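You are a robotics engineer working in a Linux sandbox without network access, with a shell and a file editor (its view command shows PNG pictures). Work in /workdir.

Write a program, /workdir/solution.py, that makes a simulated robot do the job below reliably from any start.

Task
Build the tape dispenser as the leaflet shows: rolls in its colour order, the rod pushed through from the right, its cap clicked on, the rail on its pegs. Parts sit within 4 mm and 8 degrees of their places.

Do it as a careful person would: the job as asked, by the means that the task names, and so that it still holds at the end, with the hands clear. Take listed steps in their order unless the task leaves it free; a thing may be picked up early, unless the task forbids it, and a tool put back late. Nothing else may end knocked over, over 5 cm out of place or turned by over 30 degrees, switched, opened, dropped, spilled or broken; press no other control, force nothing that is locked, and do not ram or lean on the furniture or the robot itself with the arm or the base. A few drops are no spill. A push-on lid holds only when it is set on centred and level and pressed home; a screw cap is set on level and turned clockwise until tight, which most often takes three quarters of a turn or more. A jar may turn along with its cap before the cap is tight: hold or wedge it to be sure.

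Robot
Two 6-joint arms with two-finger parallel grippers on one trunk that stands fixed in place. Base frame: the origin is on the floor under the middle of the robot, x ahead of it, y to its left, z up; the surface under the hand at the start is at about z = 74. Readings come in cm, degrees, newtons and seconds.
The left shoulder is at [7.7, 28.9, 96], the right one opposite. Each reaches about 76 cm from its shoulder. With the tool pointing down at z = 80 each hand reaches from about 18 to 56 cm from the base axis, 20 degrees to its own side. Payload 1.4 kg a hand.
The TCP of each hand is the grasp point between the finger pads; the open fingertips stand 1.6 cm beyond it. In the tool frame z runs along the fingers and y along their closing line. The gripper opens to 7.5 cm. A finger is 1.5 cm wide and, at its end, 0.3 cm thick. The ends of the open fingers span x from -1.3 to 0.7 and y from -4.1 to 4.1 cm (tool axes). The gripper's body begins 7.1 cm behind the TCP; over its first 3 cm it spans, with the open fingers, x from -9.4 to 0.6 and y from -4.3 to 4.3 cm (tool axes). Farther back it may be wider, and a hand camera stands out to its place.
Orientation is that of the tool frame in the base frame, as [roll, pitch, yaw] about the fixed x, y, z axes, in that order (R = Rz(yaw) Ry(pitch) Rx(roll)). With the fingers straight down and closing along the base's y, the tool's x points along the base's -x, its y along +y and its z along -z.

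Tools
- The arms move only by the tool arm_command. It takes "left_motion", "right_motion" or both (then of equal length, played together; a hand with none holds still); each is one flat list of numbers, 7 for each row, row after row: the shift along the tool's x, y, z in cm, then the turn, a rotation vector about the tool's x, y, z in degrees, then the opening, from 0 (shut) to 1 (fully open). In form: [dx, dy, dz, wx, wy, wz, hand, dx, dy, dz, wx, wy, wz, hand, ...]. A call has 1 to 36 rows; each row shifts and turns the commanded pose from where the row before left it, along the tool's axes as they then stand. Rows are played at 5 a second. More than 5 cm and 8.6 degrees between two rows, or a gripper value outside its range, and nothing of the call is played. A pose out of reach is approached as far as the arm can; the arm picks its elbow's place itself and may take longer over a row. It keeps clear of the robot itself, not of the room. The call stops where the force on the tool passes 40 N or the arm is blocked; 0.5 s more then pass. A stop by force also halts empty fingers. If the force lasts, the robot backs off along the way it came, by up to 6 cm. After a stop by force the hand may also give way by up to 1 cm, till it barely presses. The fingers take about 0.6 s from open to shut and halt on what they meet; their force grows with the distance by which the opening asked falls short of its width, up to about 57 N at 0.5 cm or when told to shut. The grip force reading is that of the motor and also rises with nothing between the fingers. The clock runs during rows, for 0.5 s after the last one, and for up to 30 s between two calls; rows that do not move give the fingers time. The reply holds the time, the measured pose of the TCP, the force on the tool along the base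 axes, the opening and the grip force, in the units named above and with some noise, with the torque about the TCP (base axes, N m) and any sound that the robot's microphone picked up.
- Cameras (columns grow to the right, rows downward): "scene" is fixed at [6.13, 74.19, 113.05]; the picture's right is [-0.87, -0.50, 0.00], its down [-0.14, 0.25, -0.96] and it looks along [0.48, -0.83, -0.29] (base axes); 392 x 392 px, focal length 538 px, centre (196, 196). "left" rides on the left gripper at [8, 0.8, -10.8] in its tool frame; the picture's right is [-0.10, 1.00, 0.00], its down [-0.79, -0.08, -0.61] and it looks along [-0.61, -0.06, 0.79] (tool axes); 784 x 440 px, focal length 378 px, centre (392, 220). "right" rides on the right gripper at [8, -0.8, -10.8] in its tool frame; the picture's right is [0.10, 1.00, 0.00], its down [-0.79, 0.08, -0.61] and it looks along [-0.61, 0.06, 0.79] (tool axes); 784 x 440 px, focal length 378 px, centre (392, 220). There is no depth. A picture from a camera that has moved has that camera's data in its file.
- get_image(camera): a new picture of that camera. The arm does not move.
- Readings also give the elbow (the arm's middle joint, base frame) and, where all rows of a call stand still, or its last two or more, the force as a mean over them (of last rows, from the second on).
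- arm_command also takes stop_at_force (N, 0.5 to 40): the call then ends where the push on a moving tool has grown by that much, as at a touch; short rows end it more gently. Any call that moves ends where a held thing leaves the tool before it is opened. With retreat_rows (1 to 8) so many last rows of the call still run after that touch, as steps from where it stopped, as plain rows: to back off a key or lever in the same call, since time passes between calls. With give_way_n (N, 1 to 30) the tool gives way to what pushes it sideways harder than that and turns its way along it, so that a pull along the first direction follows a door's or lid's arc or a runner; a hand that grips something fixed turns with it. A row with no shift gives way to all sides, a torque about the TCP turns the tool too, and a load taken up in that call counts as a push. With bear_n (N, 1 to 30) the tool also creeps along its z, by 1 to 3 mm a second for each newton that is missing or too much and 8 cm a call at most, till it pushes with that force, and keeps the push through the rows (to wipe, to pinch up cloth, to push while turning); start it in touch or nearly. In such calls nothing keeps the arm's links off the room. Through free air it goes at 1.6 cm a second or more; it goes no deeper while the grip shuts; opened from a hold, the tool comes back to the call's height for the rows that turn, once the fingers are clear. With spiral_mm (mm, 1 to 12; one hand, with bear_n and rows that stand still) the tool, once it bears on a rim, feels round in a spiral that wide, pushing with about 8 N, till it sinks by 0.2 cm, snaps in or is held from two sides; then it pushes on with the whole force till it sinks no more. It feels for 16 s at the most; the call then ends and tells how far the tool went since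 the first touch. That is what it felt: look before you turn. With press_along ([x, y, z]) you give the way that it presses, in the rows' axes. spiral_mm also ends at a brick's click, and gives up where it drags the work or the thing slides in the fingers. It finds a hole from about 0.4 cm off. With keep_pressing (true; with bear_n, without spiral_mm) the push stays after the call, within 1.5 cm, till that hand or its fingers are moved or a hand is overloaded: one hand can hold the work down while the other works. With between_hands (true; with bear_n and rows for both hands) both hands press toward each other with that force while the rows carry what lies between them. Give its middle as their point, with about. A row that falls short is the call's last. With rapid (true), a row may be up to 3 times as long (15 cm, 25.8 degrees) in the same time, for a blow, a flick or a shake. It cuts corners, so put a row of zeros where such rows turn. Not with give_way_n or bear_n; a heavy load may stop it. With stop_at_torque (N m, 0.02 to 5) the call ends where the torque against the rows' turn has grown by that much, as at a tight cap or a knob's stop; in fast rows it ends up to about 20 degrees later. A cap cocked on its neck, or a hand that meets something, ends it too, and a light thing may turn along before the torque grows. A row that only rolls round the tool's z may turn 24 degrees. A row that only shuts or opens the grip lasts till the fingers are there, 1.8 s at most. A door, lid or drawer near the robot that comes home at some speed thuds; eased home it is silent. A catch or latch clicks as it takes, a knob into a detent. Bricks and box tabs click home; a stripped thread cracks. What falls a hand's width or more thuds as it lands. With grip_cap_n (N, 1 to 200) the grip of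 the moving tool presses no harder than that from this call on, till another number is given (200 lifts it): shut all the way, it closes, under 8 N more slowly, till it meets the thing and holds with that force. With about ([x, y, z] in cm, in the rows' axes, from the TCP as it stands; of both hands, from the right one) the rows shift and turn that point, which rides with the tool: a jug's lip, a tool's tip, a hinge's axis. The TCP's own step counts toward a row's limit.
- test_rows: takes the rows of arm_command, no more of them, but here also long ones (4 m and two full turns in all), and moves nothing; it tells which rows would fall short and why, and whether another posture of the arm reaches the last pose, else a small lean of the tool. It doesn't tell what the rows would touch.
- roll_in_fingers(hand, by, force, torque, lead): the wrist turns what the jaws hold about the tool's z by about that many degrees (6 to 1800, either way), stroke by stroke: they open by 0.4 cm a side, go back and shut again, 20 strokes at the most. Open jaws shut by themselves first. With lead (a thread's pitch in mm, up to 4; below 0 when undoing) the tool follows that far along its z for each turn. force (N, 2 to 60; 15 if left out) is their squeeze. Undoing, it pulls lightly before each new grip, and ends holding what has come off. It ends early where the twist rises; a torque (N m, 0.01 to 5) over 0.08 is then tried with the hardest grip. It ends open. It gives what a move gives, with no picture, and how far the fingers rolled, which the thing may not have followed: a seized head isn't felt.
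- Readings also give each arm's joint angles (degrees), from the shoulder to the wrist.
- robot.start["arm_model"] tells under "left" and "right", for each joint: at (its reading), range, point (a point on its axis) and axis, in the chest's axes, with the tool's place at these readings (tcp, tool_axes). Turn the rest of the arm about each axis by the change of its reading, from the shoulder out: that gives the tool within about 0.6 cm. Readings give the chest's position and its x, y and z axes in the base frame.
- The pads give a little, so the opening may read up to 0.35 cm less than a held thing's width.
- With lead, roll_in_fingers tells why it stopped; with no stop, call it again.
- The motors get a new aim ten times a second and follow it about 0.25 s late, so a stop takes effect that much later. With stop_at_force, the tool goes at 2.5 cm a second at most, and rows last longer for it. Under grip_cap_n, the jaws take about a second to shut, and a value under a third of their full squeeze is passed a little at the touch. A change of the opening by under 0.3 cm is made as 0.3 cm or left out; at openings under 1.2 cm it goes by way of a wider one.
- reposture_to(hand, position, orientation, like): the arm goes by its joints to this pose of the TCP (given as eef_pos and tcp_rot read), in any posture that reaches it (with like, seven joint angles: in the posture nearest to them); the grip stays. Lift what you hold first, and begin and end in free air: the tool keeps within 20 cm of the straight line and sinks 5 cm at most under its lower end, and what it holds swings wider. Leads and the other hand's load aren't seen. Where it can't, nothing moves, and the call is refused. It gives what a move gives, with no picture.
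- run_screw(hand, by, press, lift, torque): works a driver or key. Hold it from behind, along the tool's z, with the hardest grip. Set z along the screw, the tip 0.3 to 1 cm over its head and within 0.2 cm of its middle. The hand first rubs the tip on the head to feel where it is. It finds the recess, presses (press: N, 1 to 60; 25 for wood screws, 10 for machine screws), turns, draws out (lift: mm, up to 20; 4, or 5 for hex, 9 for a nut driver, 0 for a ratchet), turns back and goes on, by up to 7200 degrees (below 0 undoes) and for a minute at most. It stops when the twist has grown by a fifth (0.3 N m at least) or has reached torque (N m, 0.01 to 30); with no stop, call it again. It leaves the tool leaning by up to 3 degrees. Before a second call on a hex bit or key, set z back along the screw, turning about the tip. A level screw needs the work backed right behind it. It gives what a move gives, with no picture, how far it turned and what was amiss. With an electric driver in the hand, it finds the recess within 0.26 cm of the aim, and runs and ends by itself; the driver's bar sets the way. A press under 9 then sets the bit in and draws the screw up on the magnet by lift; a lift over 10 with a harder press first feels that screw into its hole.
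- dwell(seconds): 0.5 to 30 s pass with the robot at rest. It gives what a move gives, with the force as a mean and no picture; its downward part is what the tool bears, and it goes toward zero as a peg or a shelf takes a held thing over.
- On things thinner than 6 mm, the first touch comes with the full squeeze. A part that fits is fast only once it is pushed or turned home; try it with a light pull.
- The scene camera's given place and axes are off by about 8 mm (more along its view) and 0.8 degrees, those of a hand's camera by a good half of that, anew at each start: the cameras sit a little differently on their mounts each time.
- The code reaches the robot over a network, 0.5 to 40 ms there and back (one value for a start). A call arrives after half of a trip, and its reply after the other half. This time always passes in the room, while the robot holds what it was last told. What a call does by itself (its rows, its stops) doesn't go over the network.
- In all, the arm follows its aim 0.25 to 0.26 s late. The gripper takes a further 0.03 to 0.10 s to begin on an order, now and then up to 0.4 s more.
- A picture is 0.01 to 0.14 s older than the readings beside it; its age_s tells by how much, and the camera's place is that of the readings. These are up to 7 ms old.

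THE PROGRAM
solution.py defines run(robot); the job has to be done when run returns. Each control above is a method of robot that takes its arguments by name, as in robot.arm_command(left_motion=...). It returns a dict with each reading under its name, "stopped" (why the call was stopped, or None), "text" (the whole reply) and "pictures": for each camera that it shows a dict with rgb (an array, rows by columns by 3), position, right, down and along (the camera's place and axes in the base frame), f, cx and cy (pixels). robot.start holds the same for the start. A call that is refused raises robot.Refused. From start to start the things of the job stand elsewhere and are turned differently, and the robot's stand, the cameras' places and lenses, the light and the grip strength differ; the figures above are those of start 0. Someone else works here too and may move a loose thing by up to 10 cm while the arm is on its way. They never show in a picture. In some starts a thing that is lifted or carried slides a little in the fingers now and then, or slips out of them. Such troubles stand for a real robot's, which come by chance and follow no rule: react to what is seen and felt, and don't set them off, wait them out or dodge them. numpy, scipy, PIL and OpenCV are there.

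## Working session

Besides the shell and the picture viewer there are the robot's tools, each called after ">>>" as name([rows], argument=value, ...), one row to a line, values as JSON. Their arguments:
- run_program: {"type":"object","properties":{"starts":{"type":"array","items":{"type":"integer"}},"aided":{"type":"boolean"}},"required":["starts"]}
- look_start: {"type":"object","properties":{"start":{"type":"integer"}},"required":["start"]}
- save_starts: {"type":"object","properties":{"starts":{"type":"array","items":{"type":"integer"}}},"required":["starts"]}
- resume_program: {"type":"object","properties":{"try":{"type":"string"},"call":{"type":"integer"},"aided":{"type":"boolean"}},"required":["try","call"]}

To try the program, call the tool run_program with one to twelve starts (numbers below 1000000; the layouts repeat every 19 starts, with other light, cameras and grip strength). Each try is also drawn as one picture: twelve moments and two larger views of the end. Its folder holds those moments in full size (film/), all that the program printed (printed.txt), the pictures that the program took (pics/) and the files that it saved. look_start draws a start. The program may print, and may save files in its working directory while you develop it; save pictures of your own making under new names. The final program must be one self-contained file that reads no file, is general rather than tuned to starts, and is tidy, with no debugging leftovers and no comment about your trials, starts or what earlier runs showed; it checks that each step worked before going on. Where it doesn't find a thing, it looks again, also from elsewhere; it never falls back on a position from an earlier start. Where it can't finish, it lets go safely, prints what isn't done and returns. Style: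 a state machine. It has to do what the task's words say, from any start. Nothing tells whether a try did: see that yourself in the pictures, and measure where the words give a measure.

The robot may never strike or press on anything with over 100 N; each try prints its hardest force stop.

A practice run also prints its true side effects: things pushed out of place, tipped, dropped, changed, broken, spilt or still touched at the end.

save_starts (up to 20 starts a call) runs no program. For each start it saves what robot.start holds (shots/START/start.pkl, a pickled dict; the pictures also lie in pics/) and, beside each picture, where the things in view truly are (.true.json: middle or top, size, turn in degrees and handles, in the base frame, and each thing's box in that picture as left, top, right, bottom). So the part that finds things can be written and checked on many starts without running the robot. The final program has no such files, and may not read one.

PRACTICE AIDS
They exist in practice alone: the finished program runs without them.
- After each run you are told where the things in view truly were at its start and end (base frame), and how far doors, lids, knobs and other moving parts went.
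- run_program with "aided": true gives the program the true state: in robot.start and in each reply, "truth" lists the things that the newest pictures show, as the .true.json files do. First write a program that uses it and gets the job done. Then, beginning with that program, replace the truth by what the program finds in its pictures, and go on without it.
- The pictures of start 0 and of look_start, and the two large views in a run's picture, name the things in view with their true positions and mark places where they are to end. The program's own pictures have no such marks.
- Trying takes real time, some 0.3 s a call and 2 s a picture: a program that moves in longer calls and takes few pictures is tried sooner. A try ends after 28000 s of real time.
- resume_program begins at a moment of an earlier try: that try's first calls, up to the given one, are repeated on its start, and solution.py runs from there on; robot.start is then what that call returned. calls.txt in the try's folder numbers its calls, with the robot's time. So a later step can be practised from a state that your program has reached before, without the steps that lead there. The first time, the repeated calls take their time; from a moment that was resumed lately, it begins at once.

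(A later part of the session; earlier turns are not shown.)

```bash
cd /workdir && for d in runs/096_start1*; do echo "== $d"; cat $d/printed.txt | cut -c1-250; tail -1 $d/calls.txt | cut -c1-150; done; ls runs/096_start157; cat t97.py; grep -n "short" runs/096_start157/calls.txt | cut -c1-300 | head
```

```text
== runs/096_start148
The dispenser is built.
602 1067.8 s arm_command
== runs/096_start149
The dispenser is built.
622 1044.0 s arm_command
== runs/096_start150
The dispenser is built.
598 982.6 s arm_command
== runs/096_start151
The dispenser is built.
569 943.1 s arm_command
== runs/096_start152
The dispenser is built.
579 963.7 s arm_command
== runs/096_start153
The dispenser is built.
583 983.7 s arm_command
== runs/096_start154
The dispenser is built.
651 1128.4 s arm_command
== runs/096_start155
The dispenser is built.
618 1047.1 s arm_command
== runs/096_start156
The dispenser is built.
599 1057.4 s arm_command
== runs/096_start157
set_rail: the left arm was stopped on its way: fell short
Not done: the purple roll is not seen to sit in its place.
598 1072.3 s arm_command
== runs/096_start158
The dispenser is built.
580 1001.2 s arm_command
== runs/096_start159
The dispenser is built.
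595 989.9 s arm_command
calls.txt
film
film.png
pics
printed.txt
solution.py
from kv import *
import json
def load(d,n,board):
    j=json.load(open('%s/pics/%s.json'%(d,n)));j['rgb']=np.array(Image.open('%s/pics/%s.png'%(d,n)).convert('RGB'))
    v=View(j);g=inverse(board)@v.given;v.pose=g;p=grid_fix(v,g);v.pose=p;v.fixed=True;return v
def built(B):
    S=Hands(R);S.base.pose=B
    for p,y in zip(S.dividers,SLOTS): p.place=p.seat=shift(AXIS_X,y,AXIS_Z)
    for p,y in zip(S.rolls,CRADLES): p.place=p.seat=shift(AXIS_X,y,ROLL_Z)
    for p,T in((S.rod,ROD_SEAT),(S.cap,CAP_SEAT),(S.rail,RAIL_SEAT)): p.place=p.seat=T
    S.set_base(B);S.base.spread=(.7,.7,0,0,0,4);return S
d='runs/087_start147';board=flat(32.7,-8.2,0,74.88);B0=inverse(board)@flat(29.5,.8,-4,74.88)
vs=[load(d,n,board) for n in('638_left','641_right')]
for v in vs:
    best=None
    for i,j in itertools.product((-1,0,1),(-1,0,1)):
        S=built(shift(2*i,2*j)@B0);f=S.fit(S.base,S.base.pose,(.3,.3,0,0,0,1),[v])
        if best is None or f.evidence>best[0]: best=f.evidence,i,j
    v.pose=shift(-2*best[1],-2*best[2])@v.pose
np.set_printoptions(precision=2,suppress=True)
for views in ([vs[0]],[vs[1]],vs):
    S=built(B0);S.track_base(views);print('base',difference(B0,S.base.pose)*[1,1,1,57,57,57])
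    print(' div',[(p.seat[:3,3]-p.place[:3,3]).round(2).tolist() for p in S.dividers[::5]])
    for p in(S.rod,S.cap):
        f=S.fit_seat(p,views);print(' ',p.name,(inverse(S.base.pose@p.place)@f.pose)[:3,3],'%.2f'%f.support,f.count)
print('sequence')
S=built(B0)
for views in ((vs[0],),(vs[0],vs[1])):
    S.track_base(views);print('base',difference(B0,S.base.pose)*[1,1,1,57,57,57])
    for p in(S.rod,S.cap,S.rail):
        f=S.fit_seat(p,views);print(' ',p.name,(inverse(S.base.pose@p.place)@f.pose)[:3,3],'%.2f'%f.support,f.count)
print('detail')
ims=[]
for B in (B0,shift(-.24,.05)@B0):
    for views in ([vs[0]],[vs[1]],vs):
        S=built(B);f=S.fit(S.base,B,STILL,views);print(difference(B0,f.pose)*[1,1,1,57,57,57],'%.2f'%f.support,f.count)
for v in vs:
    S=built(B0);z=2.6;im=cv2.resize(v.raw,None,fx=z,fy=z,interpolation=cv2.INTER_CUBIC)
    pts,n,o=BASE.edges(v,B0,S.bodies([S.base]))
    for q in v.project(apply(B0,pts)): cv2.circle(im,(int((q[0]*z-.5)*16),int((q[1]*z-.5)*16)),20,(255,0,0),-1,cv2.LINE_AA,4)
    ims.append(im[:int(150*z),int(190*z):int(610*z)])
Image.fromarray(np.vstack(ims)).save('v/a.png')
```

```bash
cd /workdir && cat src/e_parts*; cat src/h_scene*
```

```text
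# ---------------------------------------------------------------- the hand and the parts

OPEN = 7.5
FINGER_BACK = [(0.57, 0.3, 1.45), (0.57, 0.36, 0.92), (0.57, 0.6, -0.18), (0.57, 0.73, -0.88), (0.57, 0.95, -1.58),
               (0.57, 1.4, -2.58), (0.57, 1.8, -3.58), (0.57, 2.2, -4.58), (0.57, 2.42, -5.08)]
FINGER_BLADE = [(-0.68, 0.03, 1.5), (-1.08, 0.05, 1.12), (-1.53, 0.06, 0.59), (-2.18, 0.08, -0.03),
                (-2.73, 0.11, -0.73), (-3.38, 0.15, -1.38), (-4.08, 0.2, -2.23)]
FINGER = [[(x, y, z) for z, far, thick in levels for x, y in ((0.6, 0), (0.6, thick), (far, 0), (far, 0.3))]
          for levels in ([(1.6, -0.55, 0.3), (-1.2, -3.3, 0.8)],
                         [(-1.2, -3.3, 0.8), (-5.2, -7.0, 2.5), (-7.1, -9.4, 2.6)])]
FINGER_SOLIDS = {side: [Solid(np.array(points) * [1, side, 1]) for points in FINGER] for side in (1, -1)}
PALM = Solid(box((-9.4, 0.65), (-5.6, 5.6), (-10.5, -6.5)))
WRIST = Solid(apply(shift(x=-4.4) @ spin(X, 90), drum(3.8, -22, -10, 8)))
FOREARM = Solid(box((-26, 4), (-4, 4), (-5, 5)))
CAMERA = Solid(np.vstack([box((7.0, 10.2), (-2, 2), (-13.4, -10)), box((-2,), (-1, 1), (-13.4, -11.5))]))


def finger_solids(tool, width):
    return [(solid, tool @ shift(y=side * width / 2)) for side in (1, -1) for solid in FINGER_SOLIDS[side]]


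def hand_solids(tool, width):
    return finger_solids(tool, width) + [(PALM, tool), (WRIST, tool), (CAMERA, tool)]


def finger_outline(width):
    borders = []
    for side in (1, -1):
        back, blade = (np.array(path) * [1, side, 1] + side * width / 2 * Y for path in (FINGER_BACK, FINGER_BLADE))
        borders += [(back[::-side], X), (blade[::side], -side * Y)]
    return Shape("dark", [PALM.points - 9 * Z], borders=borders, spacing=0.15)


def bores(radius, half, sides=(1, -1)):
    return [(closed(ring(radius, side * half)[::side]), side * Y) for side in sides]


# Every part's frame has y along the rod and z up, as the part sits in the finished dispenser.
DECK, PITCH, AXIS_X, AXIS_Z, PEG_X, PEG_Y = 2.6, 3.42, 1.2, 5.12, -3.6, 7.5
TOP, ROLL_Z = AXIS_Z + 3.7, 5.02
SLOTS = PITCH * (2.5 - np.arange(6))
CRADLES = PITCH * (2 - np.arange(5))
ROD_SEAT, CAP_SEAT, RAIL_SEAT = shift(AXIS_X, -0.3, AXIS_Z), shift(AXIS_X, 9.95, AXIS_Z), shift(PEG_X, 0, DECK + 1.3)

# How far a part can be from where it is expected, along (cm) and about (degrees) its own axes.
LEAN, HINGE = (0.12, 0.04, 0.1, 4, 0.5, 0.5), (0, 0, -3.1)   # a divider in its slot, and the point it leans about
STILL = (0.15, 0.15, 0, 0, 0, 0.7)                           # the base between two looks
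ALONG = (0.1, 0.8, 0.02, 0, 0, 0.3)                          # a long part whose sides have been found
THREADED = (0.1, 0.4, 0.15, 0.4, 0, 0.4)                     # the rod in the holes
CAPPED = (0.1, 0.5, 0.15, 4, 0, 2)                           # the cap on the rod
CARRIED = (0.3, 0.3, 0.3, 1.5, 0, 1.5)                       # the rod in the other hand
CRADLED = (0.15, 0.25, 0.15, 2, 0, 2)                        # a roll between its dividers
SEATED = (0.1, 0.2, 0.1, 1.5, 1, 0.5)                        # any other part that is in its place
ADRIFT = (0.35, 0.35, 0.35, 1, 1, 1)                         # on top of that, in a picture that lacks the mat's grid


def base_shape():
    wings = [[(AXIS_X + side * x, y + d, DECK + z) for x, z in ((0.9, 0), (2.25, 1.25), (2.47, 1.0), (1.5, 0))
              for d in (-1.25, 1.25)] for y in CRADLES for side in (1, -1)]
    pegs = [box((PEG_X - 0.3, PEG_X + 0.3), (y - 0.3, y + 0.3), (DECK, 4.1)) for y in (PEG_Y, -PEG_Y)]
    rim, foot, edgewise = DECK + 0.07, 0.18, 0.17 * Z   # the foot of a wall shows even where the wall hardly does
    tops = ([(-1.75, -8.7), (-1.75, 8.7)], [(-1.75, 10), (-4.8, 10), (-4.8, -10), (-1.75, -10)],
            [(4.15, -10), (4.8, -10), (4.8, 10), (4.15, 10)])
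    borders = [([(x, y, rim) for x, y in path], Z) for path in tops]
    borders += [([(-4.8, 10, foot), (-4.8, -10, foot)], edgewise - X)]
    for side in (1, -1):
        end = [(4.8, 10, rim), (4.8, 10, foot), (-4.8, 10, foot), (-4.8, 10, rim)]
        borders += [(np.array(end) * [side, side, 1], edgewise + side * Y),
                    ([(AXIS_X + x * side, 10 * side, DECK - 0.02) for x in (2.9, -2.9)], Z)]
        borders += [([(AXIS_X + x * side, y + 0.35 * side, DECK) for x in (-0.8, 0.8)], Z) for y in SLOTS]
    return Shape("white", [box((-4.8, 4.8), (-10, 10), (0, DECK))] + wings + pegs, borders=borders)


def divider_shape():
    corner = 1.4 * np.array([(np.cos(a), np.sin(a)) for a in np.radians(np.arange(0, 91, 18))]) + (1.4, 2.3)
    body = [(side * x, y, z) for x, z in [*corner, (2.8, -3.7)] for side in (1, -1) for y in (-0.25, 0.25)]
    return Shape("wood", [body], outlined=[0], borders=bores(0.6, 0.25), spacing=0.15)


def roll_shape(colour):
    return Shape(colour, [drum(2.2, -1.25, 1.25, 32)], outlined=[0], borders=bores(1.67, 1.25), spacing=0.2)


BASE, DIVIDER = base_shape(), divider_shape()
CAP = Shape("red", [np.vstack([drum(1.2, -1.1, 0.95), ring(1.05, 1.1)])],
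            outlined=[0], borders=bores(0.5, 1.1, [-1, -1]), spacing=0.1)
RAIL = Shape("wood", [box((-0.7, 0.7), (-8.92, 8.92), (-1.3, 1.3)), box((-0.15, 0.15), (-8.8, 8.8), (1.3, 1.7))],
             outlined=[0])
ROD = Shape(("red", "steel"), [np.vstack([ring(1.05, -10.7), drum(1.2, -10.55, -8.52)]),
                               np.vstack([drum(0.5, -8.52, 10.1), ring(0.25, 10.7)])],
            outlined=[0, 1], spacing=0.2)
ROLL_COLOURS = ("pink", "yellow", "green", "blue", "purple")

# The ways in which each part can rest: its pose over the mat, the turns to try, and the error of such a guess.
HALF_TURN, FULL_TURN = np.arange(0, 180, 5), np.arange(0, 360, 5)
BASE_RESTS = [(shift(), HALF_TURN, (0.7, 0.7, 0, 0, 0, 4))]
DIVIDER_RESTS = [(shift(z=3.7), (0,), (0.8, 0.4, 0.03, 0.5, 0, 2)),
                 (shift(z=3.7), HALF_TURN[::3], (0.5, 0.4, 0.05, 5, 0, 6)),
                 (shift(z=0.25) @ spin(X, 90), FULL_TURN[::3], (0.4, 0.01, 0.4, 0.2, 8, 0.2)),
                 (shift(z=1.0) @ spin(X, 90), FULL_TURN[::3], (0.4, 0.4, 0.4, 6, 8, 6)),
                 (shift(z=4.0) @ spin(X, 90), FULL_TURN[::3], (0.4, 0.4, 0.4, 8, 8, 8)),
                 (shift(z=5.7), HALF_TURN[::3], (0.5, 0.5, 0.5, 12, 3, 6))]
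ROLL_RESTS = [(shift(z=2.4), (0,), (0.8, 0.4, 0.08, 0, 0, 3)),
              (shift(z=2.25), HALF_TURN[::3], (0.5, 0.4, 0.1, 0, 0, 9)),
              (shift(z=1.25) @ spin(X, 90), (0,), (0.4, 0.05, 0.4, 1, 0, 1)),
              (shift(z=2.2) @ spin(X, 90), (0,), (0.4, 0.5, 0.4, 15, 0, 15)),
              (shift(z=10.1) @ spin(X, 90), (0,), (0.4, 0.3, 0.4, 8, 0, 8))]
CAP_RESTS = [(shift(z=1.3), FULL_TURN[:18:3], (0.55, 0.4, 0.1, 0, 0, 12)),
             (shift(z=1.1) @ spin(X, 90), (0,), (0.4, 0.03, 0.4, 0, 0, 0))]
ROD_RESTS = [(shift(z=1.4), FULL_TURN, (0.5, 0.7, 0.02, 0.1, 0, 3)),
             (shift(z=0.87) @ spin(X, -2.1), FULL_TURN, (0.5, 0.7, 0.1, 1, 0, 3))]
RAIL_RESTS = [(shift(z=1.3), HALF_TURN, (0.5, 0.7, 0, 0, 0, 3)),
              (shift(z=0.7) @ spin(Y, 90), FULL_TURN, (0, 0.7, 0.5, 3, 0, 0))]


class Part:
    """A part and what is known of it: its pose on the board and, once built in, its seat on the base.

    Twins are the turns that leave it the same; guises those that leave its outline the same.
    `laid` tells in which of its rests it is put on the bare mat.
    """

    def __init__(self, name, shape, rests, twins=(), guises=(), rack=None, laid=0):
        self.name, self.shape, self.rests, self.laid = name, shape, rests, rests[laid]
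        self.rack = rack and box((-rack[0], rack[0]), (-rack[1], rack[1]), (0, rack[2]))
        self.twins, self.guises = [shift(), *twins], [shift(), *guises]
        self.pose, self.spread, self.seat, self.place, self.round = None, None, None, None, False

    def alike(self):
        """The poses that it may as well be said to have."""
        if self.round and abs(self.pose[2, 1]) > 0.7:
            return [self.pose @ spin(Y, angle) for angle in range(0, 360, 30)]
        return [(levelled(self.pose) if self.round else self.pose) @ twin for twin in self.twins]


# ---------------------------------------------------------------- the scene

# The leaflet leans back on a stand: its sheet, the room that it takes, and all the room in which it may stand.
SHEET = Shape("white", [apply(spin(Y, 25), box((0, 0.3), (-21, 21), (0, 29.7)))], outlined=[0], spacing=1.0)
STAND = Solid([(x + 0.47 * z, y, z) for x in (-0.5, 13) for y in (-21.5, 21.5) for z in (-0.3, 28)])
BEHIND = Solid([(x + 0.5 * z, y, z) for x in (19, 32) for y in (-32, 30) for z in (-1, 29)])
BESIDE = [Solid(box((-17, 32), (side * 47, side * 75), (-1, 6))) for side in (1, -1)]
TRUNK = [Solid(box((-20, 13), (-45, 45), (60, 89))), Solid(box((-20, 10), (-45, 45), (89, 105)))]


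def lowest(bodies):
    return min(apply(T, solid.points)[:, 2].min() for solid, T in bodies)


def highest(bodies):
    return max(apply(T, solid.points)[:, 2].max() for solid, T in bodies)


class Scene:
    """Both arms and what is known of the things round them."""

    def __init__(self, robot):
        self.left, self.right = self.arms = Arm(robot, "left"), Arm(robot, "right")
        self.racks, self.leaflet = [], (BEHIND, shift())
        self.base = Part("base", BASE, BASE_RESTS, guises=[spin(Z, 180)])
        rolled = [spin(Z, yaw) @ spin(Y, angle) for angle in (0, 15, 30) for yaw in (0, 180)][1:]
        self.rolls = [Part(colour + " roll", roll_shape(colour), ROLL_RESTS, rolled, rack=(2.4, 2.8, 1.3), laid=1)
                      for colour in ROLL_COLOURS]
        self.rod = Part("rod", ROD, ROD_RESTS, rack=(1.0, 8.0, 1.4), laid=1)
        self.cap = Part("cap", CAP, CAP_RESTS, guises=[spin(Z, a) for a in (90, 180, 270)], rack=(1.3, 1.3, 0.7))
        self.dividers = [Part("divider", DIVIDER, DIVIDER_RESTS, [spin(Z, 180)], rack=(3.2, 0.9, 0.95), laid=2)
                         for _ in SLOTS]
        self.rail = Part("rail", RAIL, RAIL_RESTS, [spin(Z, 180)])
        for part in (*self.rolls, self.rod, self.cap):
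            part.round = True
        self.parts = [self.base, *self.rolls, self.rod, self.cap, *self.dividers, self.rail]

    def other(self, arm):
        return self.right if arm is self.left else self.left

    def bodies(self, without=(), racks=True):
        """The solids of all parts whose place is known, and of the racks."""
        return [body for part in self.parts if part.pose is not None and part not in without
                for body in part.shape.at(part.pose)] + self.racks * racks

    def room(self, arm, q, width=None, load=None, alone=False, enough=2.0):
        """The clearance of an arm in a posture, with its load or with a given (part, hold)."""
        part, hold = load or (arm.load, arm.hold)
        *hand, forearm = arm.solids(q, width)
        hand += part.shape.at(arm.cal.pose(q, arm.slack) @ hold) if part else []
        fixed = [self.leaflet] + [(solid, shift()) for solid in BESIDE]
        points = np.vstack([apply(T, solid.points) for solid, T in hand])
        least = min(enough, (points[:, 2] - ground(points)).min())
        least = clearance(hand + [forearm], self.bodies([part]) + fixed, least)
        if not alone:
            least = clearance(hand + [forearm], self.other(arm).solids(), least + 2) - 2
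        return clearance(hand, [(solid, arm.cal.robot) for solid in TRUNK], least + 1.5) - 1.5

    def height(self, arm, q):
        """How far the fingers or their load are over the mat."""
        tool = arm.cal.pose(q, arm.slack)
        return lowest(finger_solids(tool, arm.width) + (arm.load.shape.at(tool @ arm.hold) if arm.load else []))

    def passable(self, arm, route, width, margin):
        """Whether the swings from posture to posture keep clear, and high except near their two ends."""
        ends = [(arm.kin.forward(q)[:3, 3], self.room(arm, q, width), self.height(arm, q))
                for q in (route[0], route[-1])]
        for a, b in zip(route, route[1:]):
            far, angle = apart(arm.kin.forward(a), arm.kin.forward(b))
            for s in np.linspace(0, 1, int(far / 1.5 + angle / 6) + 3)[1:]:
                q, need, high = a + s * (b - a), margin, 9.5
                for tip, room, height in ends:
                    away = arm.kin.forward(q)[:3, 3] - tip
                    need = min(need, room - 0.25 + 0.15 * np.linalg.norm(away))
                    high = min(high, height - 2.5 + np.linalg.norm(away[:2]))
                if self.height(arm, q) < high or self.room(arm, q, width, enough=need + 0.1) < need:
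                    return False
        return True

    def nearest(self, arm, pose):
        """A posture in free air at this pose, or as near to it as the arm reaches."""
        easy = apply(arm.cal.robot, (31, 26 * arm.side, 93))
        for s in np.linspace(0, 1, 11):
            q = arm.joints(frame(pose[:3, :3], pose[:3, 3] + s * (easy - pose[:3, 3])))
            if q is not None and self.room(arm, q) > 1.5:
                return q
        return None

    def travel(self, arm, goal, opening=None):
        """Swings an arm to a posture, over whatever is in the way."""
        if goal is None:
            raise Trouble("a pose is out of reach")
        width = max(arm.width, opening or 0)
        here, there = arm.pose, arm.cal.pose(goal, arm.slack)
        routes, detours = [[]], []
        for height in (10.5, 14, 18):
            up, over = (self.nearest(arm, shift(z=max(height - self.height(arm, q), 0)) @ T)
                        for q, T in ((arm.q, here), (goal, there)))
            routes += [[up], [over], [up, over]]
            if up is not None and over is not None:
                halfway = shift(z=7) @ arm.cal.pose((up + over) / 2, arm.slack)
                detours += [[up, self.nearest(arm, pose), over] for pose in (halfway, self.parked(arm))]
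        for margin, route in itertools.product((1.5, 0.8), routes + detours):
            if all(q is not None for q in route) and self.passable(arm, [arm.q, *route, goal], width, margin):
                stopped = arm.swing(*route, goal, opening=opening)
                if stopped:
                    raise Trouble("the %s arm was stopped on its way: %s" % (arm.hand, stopped))
                return
        raise Trouble("the %s arm has no clear way" % arm.hand)

    def parked(self, arm):
        return arm.cal.robot @ shift(27, 36 * arm.side, 96) @ tool_axes(-30 * arm.side)

    def park(self, arm):
        q = self.nearest(arm, self.parked(arm))
        if q is None or np.abs(q - arm.q).max() > 5:
            self.travel(arm, q)

    def watch(self, arm, target, yaw, pitch, distance, origin=None):
        """Brings a camera to where it sees a point of the base, or of another frame, clear of the fingers."""
        origin = self.base.pose if origin is None else origin
        axes = (origin @ tool_axes(yaw, pitch))[:3, :3]
        eye = apply(origin, target) - distance * axes @ arm.mount[:3, :3] @ unit(np.array([0, -0.3, 1]))
        self.travel(arm, self.nearest(arm, frame(axes, eye - axes @ arm.mount[:3, 3])), None if arm.load else 0)

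    def spot(self, x, y, yaw=0.0):
        """A pose on the mat, given by its place before the robot."""
        return flat(*apply(self.left.cal.robot, (x, y, 0))[:2], yaw)

    def look(self, arm, free=True):
        view = arm.look(free)
        view.fingers += self.other(arm).solids()
        KEEP.append(dict(jpg=cv2.imencode('.png', view.raw.astype(np.uint8))[1], f=view.f, pose=view.pose, fixed=view.fixed, tool=view.tool, width=arm.width, hand=arm.hand, parts=[p.pose for p in self.parts]))  #dev
        note('look', len(KEEP) - 1, arm.hand, view.fixed, arm.cal.rest[:3], arm.reply['time'])  #dev
        return view

    def fit(self, part, expected, spread, views, pivot=(0, 0, 0)):
        spread = np.array(spread) * [1, 1, 1, 1, not part.round, 1]
        riders = [rider for rider in self.parts if rider.seat is not None and part is self.base]
        others = self.bodies([part, *riders])
        others += [body for rider in riders for body in rider.shape.at(expected @ rider.seat)]
        return Fit(part.shape, expected, spread, views, others, pivot)

    def book(self, part, pose):
        part.pose = pose
        if part.seat is not None:
            part.seat = inverse(self.base.pose) @ pose

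    def set_base(self, pose):
        self.base.pose = pose
        for part in self.parts:
            if part.seat is not None:
                part.pose = None if pose is None else pose @ part.seat

    def best_guise(self, part, guess, spread, views):
        return max((self.fit(part, guess @ guise, spread, views) for guise in part.guises),
                   key=lambda fit: (fit.support - 0.6) * fit.count if fit.support > 0.6 else fit.support - 0.6)

    def lost(self):
        return [part for part in self.parts if part.pose is None and part.seat is None]

    def search(self, views, least, margin):
        """Finds in these pictures the parts whose place is not known; each find explains what it hides.

        What can roll is also looked for within the margin round the board.
        """
        fresh = []
        for threshold in (0.75, 0.64, 0.6, least, least):
            for shape in dict.fromkeys(part.shape for part in self.lost()):
                fresh += self.search_shape(shape, views, threshold, margin)
                self.set_base(self.base.pose)
        for part in fresh:
            part.pose = self.fit(part, part.pose, np.array(part.spread) / 2, views).pose
        self.set_base(self.base.pose)
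        if self.leaflet[0] is BEHIND and clearance(self.bodies(racks=False), [self.leaflet], 2) < 1.5:
            self.find_leaflet(views)

    def find_leaflet(self, views):
        """Measures where the leaflet stands, so that a hand can go close to it."""
        guesses = (flat(x, y, yaw, -0.5) for x, y, yaw in box((21, 24), (-8, -3, 2, 7), (-10, -3, 4, 11)))
        fits = (Fit(SHEET, guess, (1.2, 2, 0.1, 0, 0.5, 3), views) for guess in guesses)
        fit = max(fits, key=lambda fit: fit.evidence)
        note("sheet", fit.pose[:3, 3], yaw_of(fit.pose), fit.support, fit.count)  #dev
        if fit.sure:
            self.leaflet = STAND, fit.pose

    def search_shape(self, shape, views, threshold, margin):
        missing = [part for part in self.lost() if part.shape is shape]
        found, finds, part = [], [], missing[0]
        for unusual, (rest, yaws, spread) in enumerate(part.rests):
            count = (2 if unusual else 6) + 2 * len(missing)
            for guess in candidates(views, shape, rest, yaws, count, self.bodies(racks=False), margin * part.round):
                fit = self.best_guise(part, guess, spread, views)
                found += [(fit.support - 0.08 * bool(unusual), fit.pose, spread)] * (fit.count > 50)
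        for support, pose, spread in sorted(found, key=lambda item: -item[0]):
            others = self.bodies([self.base] * int(pose[2, 3] > DECK + 1.2), racks=False)
            if missing and support > threshold and clearance(shape.at(pose), others, 0) > -0.25:
                finds.append(missing.pop())
                finds[-1].pose, finds[-1].spread, finds[-1].place = pose, spread, None
                note("found", part.name, pose[:3, 3], round(yaw_of(pose), 1), support, threshold)  #dev
        return finds
```

```bash
cd /workdir && cat fin.py; echo ------; cat t96.py; echo -----; cat lg.sh; echo ----; cat kv.py; echo ----; cat build.py; echo -----; cat xdev.py; ls shots | head -3; ls shots/1/pics 2>/dev/null; head -c 1200 $(ls shots/*/pics/*scene*.true.json | head -1)
```

```text
import glob,re,sys
for d in sorted(sum([glob.glob('runs/%s*'%r) for r in sys.argv[1:]],[])):
    L=[l for l in open(d+'/log.txt').read().split('\n') if l.startswith('final')]
    last={}
    k=max([i for i,l in enumerate(L) if 'pink' in l],default=None)
    if k is None: continue
    out=[]
    for l in L[k:]:
        n=[float(x) for x in re.findall(r'-?\d+\.?\d*',l)]
        out.append('%s %.2f'%(l.split()[1][:3],n[1])+('/%.1f'%n[3] if 'div' in l else ''))
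    print(d[5:],' '.join(out).replace('0.','.').replace('div ',''))
------
import glob,re,collections,numpy as np,sys
D=collections.defaultdict(list)
for d in sorted(sum([glob.glob('runs/%s_*'%r) for r in sys.argv[1:]],[])):
    try: L=open(d+'/log.txt').read().split('\n')
    except: continue
    st='?'
    for l in L:
        if l.startswith('=='): st=l.split()[1]
        if l.startswith('gripped'):
            n=[float(x) for x in re.findall(r'-?\d+\.?\d*',l)]
            nom=min((0.5,1.0,1.4,2.4,4.4,4.94,5.6),key=lambda w:abs(w-n[0]-.1))
            D[st,nom,int(round(n[1]/12))].append((n[0],n[1],n[4],d[-3:]))
for k,v in sorted(D.items()):
    w=np.array([x[0] for x in v]);z=np.array([x[2] for x in v])
    print(k,len(v),'w',np.percentile(w,[0,5,50,95,100]).round(2),'dz',np.percentile(z,[0,5,50,95,100]).round(2),[(x[0],x[2],x[3]) for x in v if x[0]>np.median(w)+.12][:6])
-----
#!/bin/bash
# compact log: trims joined on one line
grep -v '^found' /workdir/runs/$1*/log.txt | awk '/^  trim/{printf "t(%s) ",$2;next}{print}' | sed -E 's/  */ /g;s/\[ /[/g;s/(^|[^0-9])0\.([0-9])/\1.\2/g' | cut -c1-${2:-210}
----
from dbg import *
import sys,glob
class R: start=pickle.load(open('/workdir/shots/0/start.pkl','rb'))
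def keep(run):
    d=glob.glob('/workdir/runs/%s*'%run)[0];return pickle.load(open(d+'/keep.pkl','rb'))
def kview(k):
    v=View(dict(rgb=cv2.imdecode(k['jpg'],1),f=k['f'],cx=392,cy=220,right=[1,0,0],down=[0,1,0],along=[0,0,1],position=[0,0,0]))
    v.stand(k['tool'],inverse(k['tool'])@k['pose'],k['width']);v.fixed=k['fixed'];return v
def scene(k):
    S=Scene(R)
    for p,T in zip(S.parts,k['parts']): p.pose=T
    return S
def draw(k,zoom=1,crop=None,S=None):
    v=kview(k);S=S or scene(k)
    im=cv2.resize(v.raw.astype(np.uint8),None,fx=zoom,fy=zoom,interpolation=cv2.INTER_CUBIC)
    for p in S.parts:
        if p.pose is None: continue
        pts,n,o=p.shape.edges(v,p.pose,S.bodies([p]))
        for q in v.project(apply(p.pose,pts))[::2 if zoom<2 else 1]: cv2.circle(im,(int(round((q[0]*zoom-.5)*16)),int(round((q[1]*zoom-.5)*16))),12,(0,255,0),-1,cv2.LINE_AA,4)
    if crop: im=im[int(crop[1]*zoom):int(crop[3]*zoom),int(crop[0]*zoom):int(crop[2]*zoom)]
    return Image.fromarray(im)
if __name__=='__main__':
    K=keep(sys.argv[1]);raw='raw' in sys.argv;idx=[int(a) for a in sys.argv[4:] if a!='raw']
    mont([Image.fromarray(kview(K[i]).raw.astype(np.uint8)) if raw else draw(K[i]) for i in idx],'/workdir/v/a.png',int(sys.argv[2]),float(sys.argv[3]),idx)
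----
"""build.py [extra.py ...] [RUN:CALL]   development build;   build.py final   the tidy one"""
import glob,sys,pickle,base64,re
parts=sorted(glob.glob('/workdir/src/[a-y]_*.py'))
def source(): return ''.join(open(p).read() for p in parts)
if __name__=='__main__':
    s=source()
    open('/workdir/core.py','w').write(s)
    if 'final' in sys.argv:
        s=''.join(l for l in s.splitlines(True) if not l.rstrip().endswith('#dev'))
        open('/workdir/solution.py','w').write(re.sub(r'\n{4,}','\n\n\n',s).rstrip()+'\n');sys.exit()
    extra=''.join('\n\n'+open(f).read() for f in sys.argv[1:] if f.endswith('.py'))
    for a in sys.argv[1:]:
        if ':' in a:
            run,n=a.split(':');C=pickle.load(open(glob.glob('/workdir/runs/%s*'%run)[0]+'/ck.pkl','rb'))
            c=[c for c in C if c['n']==int(n)][-1];print(c['state'],c['time'])
            extra+='\nCKPT=%r\n'%base64.b64encode(pickle.dumps(c))
    open('/workdir/solution.py','w').write(s.rstrip()+'\n'+extra)
-----
import pickle,traceback,glob,copy
class Proxy:
    def __init__(s,robot): s.r=robot;s.n=0;s.start=robot.start;s.Refused=robot.Refused;s.time=robot.start['time']
    def __getattr__(s,k):
        f=getattr(s.r,k)
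        def g(**kw):
            s.n+=1;out=f(**kw);s.time=out.get('time',s.time);return out
        return g
CK=[]
def tru(J,tag):
    a=getattr(J,'right',J);R=a.robot
    if 'truth' not in a.reply: return
    t=R.get_image(camera='left')['truth']+R.get_image(camera='right')['truth']
    get=lambda n:sorted({tuple(x['centre']):x for x in t if x['name']==n}.values(),key=lambda x:x['centre'][1])
    if not get('dispenser base'): return
    b=get('dispenser base')[0];B=inverse(flat(*b['centre'][:2],wrap(b['yaw']+90,180),74.88))
    rel=lambda x,ref:'(%.1f %.1f %.1f/%s)'%(*(apply(B,x['centre'])-ref),x.get('tilt'))
    out=[rel(d,(AXIS_X,SLOTS[np.abs(SLOTS-apply(B,d['centre'])[1]).argmin()],AXIS_Z)) for d in get('divider')]
    for n,S in(('dispenser rod',ROD_SEAT),('end cap',CAP_SEAT),('front rail',RAIL_SEAT)):
        out+=[n.split()[-1]+rel(x,S[:3,3]) for x in get(n) if np.abs(apply(B,x['centre'])-S[:3,3])[[0,2]].max()<4]
    out+=['rolls']+['%.1f'%min(apply(B,d['centre'])[1]-CRADLES,key=abs) for d in get('washi tape')]
    note('TRUE',tag,b['centre'][:2],b['yaw'],*out)
def checkpoint(J,state):
    P=J.left.robot
    arms=[dict(cal={k:getattr(a.cal,k) for k in('value','cov','anchor','rest')},lag=dict(a.lag.__dict__),f={k:getattr(a,k) for k in('q','slack','mount','aim','opening','hold','width','origin')},load=a.load and J.parts.index(a.load),grasp=a.grasp and a.grasp._replace(arm=None)._asdict()) for a in J.arms]
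    job={k:v for k,v in J.__dict__.items() if isinstance(v,(int,float,bool,str,tuple,type(None),collections.Counter)) and k not in('arms','leaflet') and not isinstance(v,Grasp)}
    CK.append(copy.deepcopy(dict(sheet=J.leaflet[1] if J.leaflet[0] is STAND else None,n=P.n,time=P.time,state=state,arms=arms,job=job,parts=[(p.pose,p.spread,p.seat,p.place) for p in J.parts],racks=[(s.points,T) for s,T in J.racks],start={k:v for k,v in J.start.items() if k not in('pictures','truth')})))
    note('==',state,'call',P.n,'t',P.time)
def restore(P):
    now=P.start
    import base64
    c=pickle.loads(base64.b64decode(CKPT))
    assert abs(c['time']-now['time'])<3,(c['time'],now['time'])
    P.start=c['start'];P.n=c['n'];J=Job(P);c['job'].pop('leaflet',None);J.__dict__.update(c['job']);J.lookouts=[]
    if c.get('sheet') is not None: J.leaflet=STAND,c['sheet']
    for a,d in zip(J.arms,c['arms']):
        a.cal.__dict__.update(d['cal']);a.lag.__dict__.update(d['lag']);a.__dict__.update(d['f']);a.read(now)
        a.load=None if d['load'] is None else J.parts[d['load']];a.grasp=d['grasp'] and Grasp(**d['grasp'])._replace(arm=a)
        for g in(J.head_grasp,J.cap_grasp):
            if a.grasp and np.allclose(a.grasp.tool,g.tool): a.grasp=g
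    for p,d in zip(J.parts,c['parts']): p.pose,p.spread,p.seat,p.place=(*d,None)[:4]
    for p in J.dividers:
        if p.seat is not None: p.place=shift(AXIS_X,SLOTS[np.abs(SLOTS-p.seat[1,3]).argmin()],AXIS_Z)
    J.racks=[(Solid(p),T) for p,T in c['racks']]
    return J,c['state']
def run(robot):
    P=Proxy(robot)
    try:
        J,state=restore(P) if robot.start['time']>0.5 else (Job(P),'get_bearings')
        if 'experiment' in globals(): experiment(J,state)
        else: J.run(state if hasattr(J,state) else J.next_state())
        checkpoint(J,'end')
    except Exception: print(traceback.format_exc()[-500:])
    open('log.txt','w').write('\n'.join(LOG))
    for n,o in(('keep',KEEP),('trace',TRACE),('ck',CK)): pickle.dump(o,open(n+'.pkl','wb'))
0
1
10
000_left.json
000_left.png
000_left.true.json
000_right.json
000_right.png
000_right.true.json
000_scene.json
000_scene.png
000_scene.true.json
{"time_s": 0.0, "things": [{"name": "dispenser base", "centre": [50.5, 1.6, 76.8], "size": [20.0, 9.6, 4.1], "yaw": -95.0, "tilt": 0, "foot_top_z": [74.8, 78.9], "box": [160, 228, 248, 294]}, {"name": "divider", "centre": [48.8, 33.8, 78.5], "size": [0.5, 5.6, 7.4], "yaw": -89.0, "tilt": 0, "foot_top_z": [74.8, 82.2], "box": [45, 304, 86, 370]}, {"name": "divider", "centre": [48.9, 29.8, 78.5], "size": [0.5, 5.6, 7.4], "yaw": -89.0, "tilt": 0, "foot_top_z": [74.8, 82.2], "box": [68, 290, 108, 354]}, {"name": "divider", "centre": [48.9, 25.8, 78.5], "size": [0.5, 5.6, 7.4], "yaw": -89.0, "tilt": 0, "foot_top_z": [74.8, 82.2], "box": [89, 278, 127, 338]}, {"name": "divider", "centre": [49.0, 21.8, 78.5], "size": [0.5, 5.6, 7.4], "yaw": -89.0, "tilt": 0, "foot_top_z": [74.8, 82.2], "box": [109, 267, 145, 325]}, {"name": "divider", "centre": [49.0, 17.8, 78.5], "size": [0.5, 5.6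, 7.4], "yaw": -89.0, "tilt": 0, "foot_top_z": [74.8, 82.2], "box": [126, 257, 162, 312]}, {"name": "divider", "centre": [49.0, 13.8, 78.5], "size": [0.5, 5.6, 7.4], "yaw": -89.0, "tilt": 0, "foot_top_z": [74.8, 82.2], "box": [143, 248, 176, 300]}, {"name": "washi tape", "centre": [36.0, -32.1, 77.2], "size": [4
```

```bash
cd /workdir && cat src/i_hands*
```

```text
# ---------------------------------------------------------------- handling parts

Grasp = collections.namedtuple("Grasp", "cost arm tool width opening")


def pinch(point, yaw, pitch, roll=0.0):
    """The tool's pose with the middle between its fingertips at a point."""
    return shift(*point) @ spin(Y, -roll) @ tool_axes(yaw, pitch) @ shift(z=-1.6)


def first(option):
    return option[0]


class Hands(Scene):
    """Taking, carrying and setting down."""

    def effort(self, grasp, pose):
        """How awkward it is to hold a part at this pose, and a little over it."""
        tool = pose @ grasp.tool
        postures = [grasp.arm.joints(shift(z=z) @ tool) for z in (0, 4) if tool[2, 2] < -0.5]
        return sum(map(grasp.arm.strain, postures)) if postures and all(q is not None for q in postures) else np.inf

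    def fits_round(self, grasp, pose):
        """Whether the open hand has room round a part that lies at this pose."""
        q = grasp.arm.joints(pose @ grasp.tool)
        return self.room(grasp.arm, q, grasp.opening, alone=True, enough=0.5) > 0.03

    def approaches(self, grasp, poses):
        """Those of the poses at which a hand can take a part like that, with their cost, the easiest first."""
        options = sorted(((self.effort(grasp, pose) + 4 * (1 - pose[2, 2]), pose) for pose in poses), key=first)
        return ((cost, pose) for cost, pose in options if cost < np.inf and self.fits_round(grasp, pose))

    def choose(self, part, grasps, goals):
        """The easiest grasp that serves where the part lies and at all the goals; failing one, it is laid down anew."""
        for arm in self.arms:
            if arm.load is part:
                return arm.grasp
        grasps = [grasp._replace(cost=grasp.cost + sum(self.effort(grasp, goal) for goal in goals)) for grasp in grasps]
        grasps = [grasp for grasp in grasps if grasp.cost < np.inf]
        for _ in range(3 if grasps else 0):
            options = [(cost + grasp.cost, pose, grasp)
                       for grasp in grasps for cost, pose in self.approaches(grasp, part.alike())]
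            if options:
                _, part.pose, grasp = min(options, key=first)
                note("chose", part.name, grasp.arm.hand, _, grasp.cost)  #dev
                return grasp
            spots = itertools.islice(self.handy_spots(part, grasps), 200 if part.round else 30)
            self.convey(part, self.handles(part), list(spots), 15)
        raise Trouble("no hand can take the %s as it lies" % part.name)

    def handy_spots(self, part, grasps):
        """Free spots, with their cost and the best first, at and round which one of the grasps can take the part."""
        spots = self.spots(part, range(27, 50, 2), range(-27, 40, 3), range(0, 360, 15))
        costs = [min(self.effort(grasp, spot) for grasp in grasps) + 0.02 * apart(spot, part.pose)[0] for spot in spots]
        for cost, spot in sorted(zip(costs, spots), key=first):
            about = [shift(*way) @ spot for way in box((-0.5, 0.5), (-0.5, 0.5), (0,))]
            if cost < np.inf and self.is_free(part, spot, 1.5) and all(
                    any(any(self.approaches(grasp, [pose])) for grasp in grasps) for pose in about):
                yield cost, spot

    def handles(self, part):
        """All the grasps by which a loose part can be moved about or tipped over."""
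        def either_way(cost, point, yaw, pitches, width, opening):
            return [Grasp(cost + abs(pitch) / 60, arm, pinch(point, yaw + turned, pitch), width, opening)
                    for arm in self.arms for turned in (0, 180) for pitch in pitches]

        if part is self.base:
            across = [grasp for y in CRADLES[1:4]
                      for grasp in either_way(abs(y) / 3, (AXIS_X, y, DECK + 0.45), 90, (0, 20, 35), 4.94, 6.6)]
            return across + either_way(1.5, (-0.4, 0, DECK + 0.45), 0, (0, 20, 35), 2.5, 3.0)
        if part is self.rail:
            return either_way(0, (0, 0, 0), 90, (-10, 10, 30), 1.4, 3.2)
        if part is self.rod:
            return either_way(0, (0, -3, -0.6), 90, (0, 20), 1.0, 3.0)
        if part is self.cap:
            return (either_way(0, (0, 0, -0.4), 90, (10,), 2.4, 4.0)
                    + either_way(0, (0, 0, 0), 90, (-40, 50, 90), 2.4, 4.0))
        if part in self.rolls:
            return (either_way(0, (0, 0, 1.35), 0, (0, 20, 40), 2.5, 4.2)
                    + either_way(0, (0, 0, 0), 90, (-40, 50, 90), 4.4, 6.2))
        return [grasp._replace(tool=spin(X, -90) @ grasp.tool) for pitch in (0, -15, 15)
                for grasp in either_way(0, (0, 0, abs(pitch) / 100 - 0.13), 90, (pitch,), 5.6, 7.2)]

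    def slid(self, part, fit, views):
        """Whether a long part fits better farther along its length, which its sides do not tell."""
        rivals = (self.fit(part, fit.pose @ shift(y=steps * PITCH), ALONG, views) for steps in (-3, -2, -1, 1, 2, 3))
        long = part in (self.base, self.rod, self.rail) and self.lies(part)
        rivals = list(rivals) if long else []  #dev
        if long: note("slid", fit.evidence, *[rival.evidence for rival in rivals])  #dev
        return long and any(rival.evidence > fit.evidence + 10 for rival in rivals)

    def lies(self, part):
        return part.seat is None and all(arm.load is not part for arm in self.arms)

    def relocate(self, part, views, leeway=2.0):
        """Corrects the pose of a part that is within some leeway of where it was thought to be."""
        if part.seat is not None:
            self.track_base(views)
        adrift = not any(view.fixed for view in views)
        fit = self.fit(part, part.pose, np.hypot(part.spread, ADRIFT if adrift else 0), views)
        note("relocate", part.name, difference(part.pose, fit.pose) * [1, 1, 1, 57, 57, 57], fit.support, fit.count)  #dev
        if fit.support < 0.5 and fit.count < 25:   # hidden, or all but
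            return
        if fit.support < 0.5 or apart(part.pose, fit.pose)[0] > leeway + adrift or self.slid(part, fit, views):
            raise Trouble("the %s is not where it was" % part.name)
        if part is self.base:
            self.set_base(fit.pose)
        self.book(part, fit.pose)

    def track_base(self, views):
        """Follows the base and the lean of its dividers, as far as these pictures show them."""
        def fit_all(spread):
            base = self.fit(self.base, self.base.pose, spread, views)
            return [base] + [self.fit_seat(part, views, base.pose if base.sure else None) for part in dividers]

        def evidence(fits):
            return sum(fit.evidence for fit in fits)

        dividers = [part for part in self.dividers if part.seat is not None]
        fits = fit_all(STILL)
        if fits[0].support < 0.75:
            moved = fit_all(self.base.spread)
            if moved[0].sure and evidence(moved) > evidence(fits) + 10:
                fits = moved
        note("track", difference(self.base.pose, fits[0].pose)[[0, 1, 5]] * [1, 1, 57], fits[0].support, fits[0].count)  #dev
        LOG[-1] += " " + " ".join("%.1f/%.2f" % (np.degrees(rotvec(f.pose[:3, :3])[0]), f.support) for f in fits[1:])  #dev
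        if evidence(fits) < 0:
            raise Trouble("the base is not where it was")
        if fits[0].sure:
            self.set_base(fits[0].pose)
        for part, fit in zip(dividers, fits[1:]):
            if fit.sure:
                self.book(part, fit.pose)

    def seize(self, part, grasp, force):
        """Closes a hand on a part, from above and after a last look at it."""
        arm = grasp.arm
        top = max(highest(part.shape.at(part.pose)), 1.5)
        rise = shift(z=top + 1.5 - lowest(finger_solids(part.pose @ grasp.tool, 0)))
        for _ in range(3):
            self.travel(arm, arm.joints(rise @ part.pose @ grasp.tool), grasp.opening)
            self.relocate(part, [self.look(arm)], 0.7 if self.lies(part) else 2.5)
            if apart(arm.pose, rise @ part.pose @ grasp.tool)[0] < 2:
                break
        return self.close_on(part, grasp, part.pose @ grasp.tool, rise, force)

    def close_on(self, part, grasp, tool, rise, force):
        arm = grasp.arm
        arm.arrive(rise @ tool)
        arm.line(tool, free=False)
        note("at grasp", difference(tool, arm.pose) * [1, 1, 1, 57, 57, 57])  #dev
        if arm.pose[2, 3] - tool[2, 3] > 0.45 or apart(tool, arm.pose)[0] > (0.5 if part.seat is None else 0.8):
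            arm.line(rise @ tool)
            raise Trouble("the fingers did not get round the %s" % part.name)
        for _ in range(3):
            miss = difference(np.eye(4), inverse(tool) @ arm.pose) * [1, 0, 1, 0, 1, 0]
            arm.grip(0, force)
            if arm.width < grasp.width + 0.2:
                break
            note("too wide", arm.width)  #dev
            arm.grip(grasp.opening)   # the fingertips have closed on the rack
            arm.line(shift(z=0.2) @ arm.pose, free=False)
        arm.load, arm.hold, arm.grasp = part, inverse(grasp.tool @ nudge(np.eye(4), miss)), grasp
        note("gripped", arm.width, arm.reply[arm.hand + '_grip_force'], difference(tool, arm.pose) * [1, 1, 1, 57, 57, 57])  #dev
        self.check_grip(arm)
        arm.lag.doubt(0.5)
        return tool

    def take(self, part, grasp, force, lift):
        arm = grasp.arm
        if arm.load is part:
            return
        if not self.other(arm).load:
            self.park(self.other(arm))
        tool = self.seize(part, grasp, force)
        arm.origin = part.pose
        arm.reach(shift(z=lift) @ tool, 0.5)
        note("lifted", arm.width, difference(shift(z=lift) @ tool, arm.pose) * [1, 1, 1, 57, 57, 57], arm.reply[arm.hand + "_wrist_force"])  #dev
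        self.check_grip(arm)

    def holds(self, arm):
        return -0.55 < arm.width - arm.grasp.width < 0.35

    def check_grip(self, arm):
        self.book(arm.load, arm.pose @ arm.hold)
        if not self.holds(arm):
            raise Trouble("the %s is not in the fingers" % arm.load.name)

    def let_go(self, arm, rise, opening=None):
        """Opens the fingers a little and draws the hand up."""
        self.book(arm.load, arm.pose @ arm.hold)
        arm.relax()
        arm.grip(opening or arm.grasp.opening)
        arm.lag.doubt(0.5)
        arm.load = None
        arm.line(shift(z=rise) @ arm.pose)

    def sight_load(self, arm, views):
        """Corrects how the load sits in the fingers."""
        axes = arm.hold[:3, :3].T ** 2
        spread = np.r_[axes @ (0.35, 0.12, 0.35), axes @ (2, 5, 2)]
        fit = self.fit(arm.load, arm.pose @ arm.hold, spread, views, inverse(arm.hold)[:3, 3])
        note("hold", difference(arm.pose @ arm.hold, fit.pose) * [1, 1, 1, 57, 57, 57], fit.support, fit.count)  #dev
        if fit.support < 0.5:
            raise Trouble("the %s does not show in the fingers" % arm.load.name)
        arm.hold, arm.load.pose = inverse(arm.pose) @ fit.pose, fit.pose

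    def poise(self, arm, goal, points, tolerance, way=-1.5 * Z, watcher=None):
        """Brings the load by eye to a pose, asked for anew after each look, until these points of it are right.

        Later corrections go only half the way, so that the hand does not chase the scatter of its looks.
        """
        def miss(aim):
            return np.abs((apply(inverse(aim) @ arm.pose @ arm.hold, points) - points) / tolerance).max()

        for attempt in range(8):
            self.check_grip(arm)
            views = [self.look(arm)] + ([self.look(watcher)] if watcher else [])
            self.sight_load(arm, views)
            self.track_base(views)
            note("poise", (apply(inverse(goal()) @ arm.pose @ arm.hold, points) - points).ravel())  #dev
            if attempt and miss(goal()) < 1.1 + 0.07 * attempt ** 2:
                return
            aim = nudge(goal(), difference(goal(), arm.load.pose) * (0.5 if attempt > 1 else 0))
            for _ in range(6):
                arm.arrive(aim @ inverse(arm.hold), way)
                note("  trim", miss(aim), 0)  #dev
                if miss(aim) < 0.9:
                    break
        raise Trouble("the %s cannot be held steady over its place" % arm.load.name)

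    def guide(self, arm, seats, speed):
        """Leads the load through poses on the base, and tells by how much it misses the last."""
        poses = [arm.pose] + [self.base.pose @ seat @ inverse(arm.hold) for seat in seats]
        steps = [step for a, b in zip(poses, poses[1:]) for step in between(a, b, speed)]
        arm.follow(arm.through(poses[:1] + steps), free=False)
        miss = difference(self.base.pose @ seats[-1], arm.pose @ arm.hold)
        note("guided", miss * [1, 1, 1, 57, 57, 57])  #dev
        return miss[:3]

    def fit_seat(self, part, views, base=None):
        """How a part sits near its place on the base."""
        expected = (self.base.pose if base is None else base) @ part.place
        if part in self.dividers:
            return self.fit(part, expected, LEAN, views, HINGE)
        return self.fit(part, expected, CRADLED if part in self.rolls else SEATED, views)

    def check_seat(self, part, place, views):
        """Looks whether a part sits in its place on the base, and books it as built in."""
        part.place = place
        self.track_base(views)
        fit = self.fit_seat(part, views)
        far, angle = apart(self.base.pose @ place, fit.pose)
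        note("seated", part.name, difference(self.base.pose @ place, fit.pose) * [1, 1, 1, 57, 57, 57], fit.support, fit.count)  #dev
        if fit.support < 0.5 or far > (0.6 if part in self.rolls else 0.45) or angle > 8:
            raise Trouble("the %s does not sit in its place" % part.name)
        part.pose, part.seat = fit.pose, inverse(self.base.pose) @ fit.pose

    def carriage(self, part, grasp, start, goal):
        """The lowest clear way of a part to a goal on the mat, as a list of its poses."""
        arm, way, up = grasp.arm, goal[:3, 3] - start[:3, 3], start[:3, :3] @ goal[2, :3]
        tilt = unit(cross(up, Z)) * np.arccos(min(up[2], 1))
        short = wrap(yaw_of(goal @ inverse(frame(turn(tilt)) @ start)))
        for height, angle in itertools.product((2.2, 3.2, 4.8, 6.4, 9.2), (short, short - np.copysign(360, short))):
            count = int(max(np.linalg.norm(way) / 1.2, (abs(angle) + np.degrees(np.linalg.norm(tilt))) / 4)) + 4
            poses = [frame(turn(np.radians(s * angle) * Z) @ turn(s * tilt) @ start[:3, :3],
                           start[:3, 3] + s * way + height * Z) for s in np.linspace(0, 1, count)]
            path = [arm.joints(pose @ grasp.tool) for pose in poses]
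            if all(q is not None for q in path) and np.abs(np.diff(path, axis=0)).max() < 15 and all(
                    self.room(arm, q, grasp.width, (part, inverse(grasp.tool)), True, 1.4) > 1.3 for q in path[::2]):
                return poses
        return None

    def spots(self, part, xs, ys, yaws, rest=None):
        """Poses in which a part lies on the mat; what can roll stays away from the rim."""
        rest = frame((part.laid[0] if rest is None else rest)[:3, :3])
        rest[2, 3] = -lowest(part.shape.at(rest))
        poses = [self.spot(x, y, yaw) @ rest for x, y, yaw in itertools.product(xs, ys, yaws)]
        bounds = BOARD + 0.5 - 4 * part.round
        return [pose for pose in poses if (np.abs(apply(pose, part.shape.points)[:, :2]) < bounds).all()]

    def is_free(self, part, pose, gap):
        return clearance(part.shape.at(pose)[:2], self.bodies([part]) + [self.leaflet], gap) >= gap

    def free_spots(self, part, xs, ys, yaws, gap, rest=None):
        return [pose for pose in self.spots(part, xs, ys, yaws, rest) if self.is_free(part, pose, gap)]

    def put_down(self, arm):
        """Puts the load back where it was taken from, or else on a free spot."""
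        part, grasp = arm.load, arm.grasp._replace(tool=inverse(arm.hold))
        spots = self.free_spots(part, range(26, 46, 4), range(-32, 33, 8), (yaw_of(part.pose),), 2)
        for pose in [arm.origin] * (arm.origin is not None) + spots:
            reached = self.effort(grasp, pose) < np.inf
            if reached and (pose is arm.origin or self.fits_round(grasp, shift(z=0.2) @ pose)):
                with contextlib.suppress(Trouble):
                    self.travel(arm, arm.joints(shift(z=4) @ pose @ grasp.tool))
                    arm.arrive(shift(z=2) @ pose @ grasp.tool)
                    arm.line(pose @ grasp.tool, free=False)
                    return
        arm.line(shift(z=-self.height(arm, arm.q)) @ arm.pose, free=False, stop_at_force=20)

    def convey(self, part, grasps, goals, force):
        """Carries a part to the cheapest (cost, pose) goal, or to a stop from where another grasp gets there."""
        def stops():
            onward, lie = np.min([costs for costs, _ in ends], axis=0), min(itertools.chain(*starts), key=first)[1]
            xs = range(31 if part.round else 28, 46, 3)
            for pose in self.free_spots(part, xs, range(-30, 32, 4), range(0, 360, 30), 1.2, lie):
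                there = efforts(pose)
                cramped = part.round and 6 - clearance(part.shape.at(pose), self.bodies([part]), 6)
                yield there + (there + onward).min() + 0.03 * apart(pose, goals[0][1])[0] + cramped, pose

        def efforts(pose):
            return np.array([grasp.cost / 2 + self.effort(grasp, pose) for grasp in grasps])

        starts = [list(self.approaches(grasp, part.alike())) for grasp in grasps]
        ends = [(cost + efforts(pose), pose) for cost, pose in goals]
        for targets in (ends, stops()) if goals and any(starts) else ():
            options = [(before + cost + grasp.cost / 2 + part.round * apart(start, goal)[1] / 30, grasp, start, goal)
                       for costs, goal in targets for cost, grasp, ways in zip(costs, grasps, starts) if cost < np.inf
                       for before, start in ways]
            roomy = (option for option in sorted(options, key=first)[:800] if self.fits_round(option[1], option[3]))
            for _, grasp, start, goal in itertools.islice(roomy, 25):
                poses = self.carriage(part, grasp, start, goal)
                if poses:
                    note("convey", part.name, grasp.arm.hand, _, grasp.cost, grasp.width, goal[:3, 3], yaw_of(goal), poses[0][2, 3])  #dev
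                    part.pose = start
                    return self.carry(part, grasp, poses, goal, force)
        raise Trouble("there is no way to carry the %s" % part.name)

    def carry(self, part, grasp, poses, goal, force):
        """Carries a part in short stretches, so as to feel in time what it meets; then it is put back."""
        arm, unloaded = grasp.arm, grasp.arm.lag.at(0)
        try:
            self.take(part, grasp, force, poses[0][2, 3] - part.pose[2, 3])
            path = arm.through([pose @ grasp.tool for pose in poses])
            for stretch in np.array_split(path, len(path) // 7 + 1):
                arm.follow(stretch)
                self.check_grip(arm)
            arm.reach(poses[-1] @ grasp.tool, 0.4)
        except Trouble:
            if arm.load and self.holds(arm):
                self.put_down(arm)
                self.let_go(arm, 4)
            raise
        arm.line(goal @ grasp.tool, free=False)
        arm.lag.bias = unloaded
        note("down", difference(goal @ grasp.tool, arm.pose) * [1, 1, 1, 57, 57, 57])  #dev
        self.let_go(arm, 4)
        _, _, part.spread = min(part.rests[::-1], key=lambda rest: np.linalg.norm(np.abs(rest[0][2]) - np.abs(goal[2])))
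        part.pose = goal
        self.relocate(part, [self.look(arm)])
```

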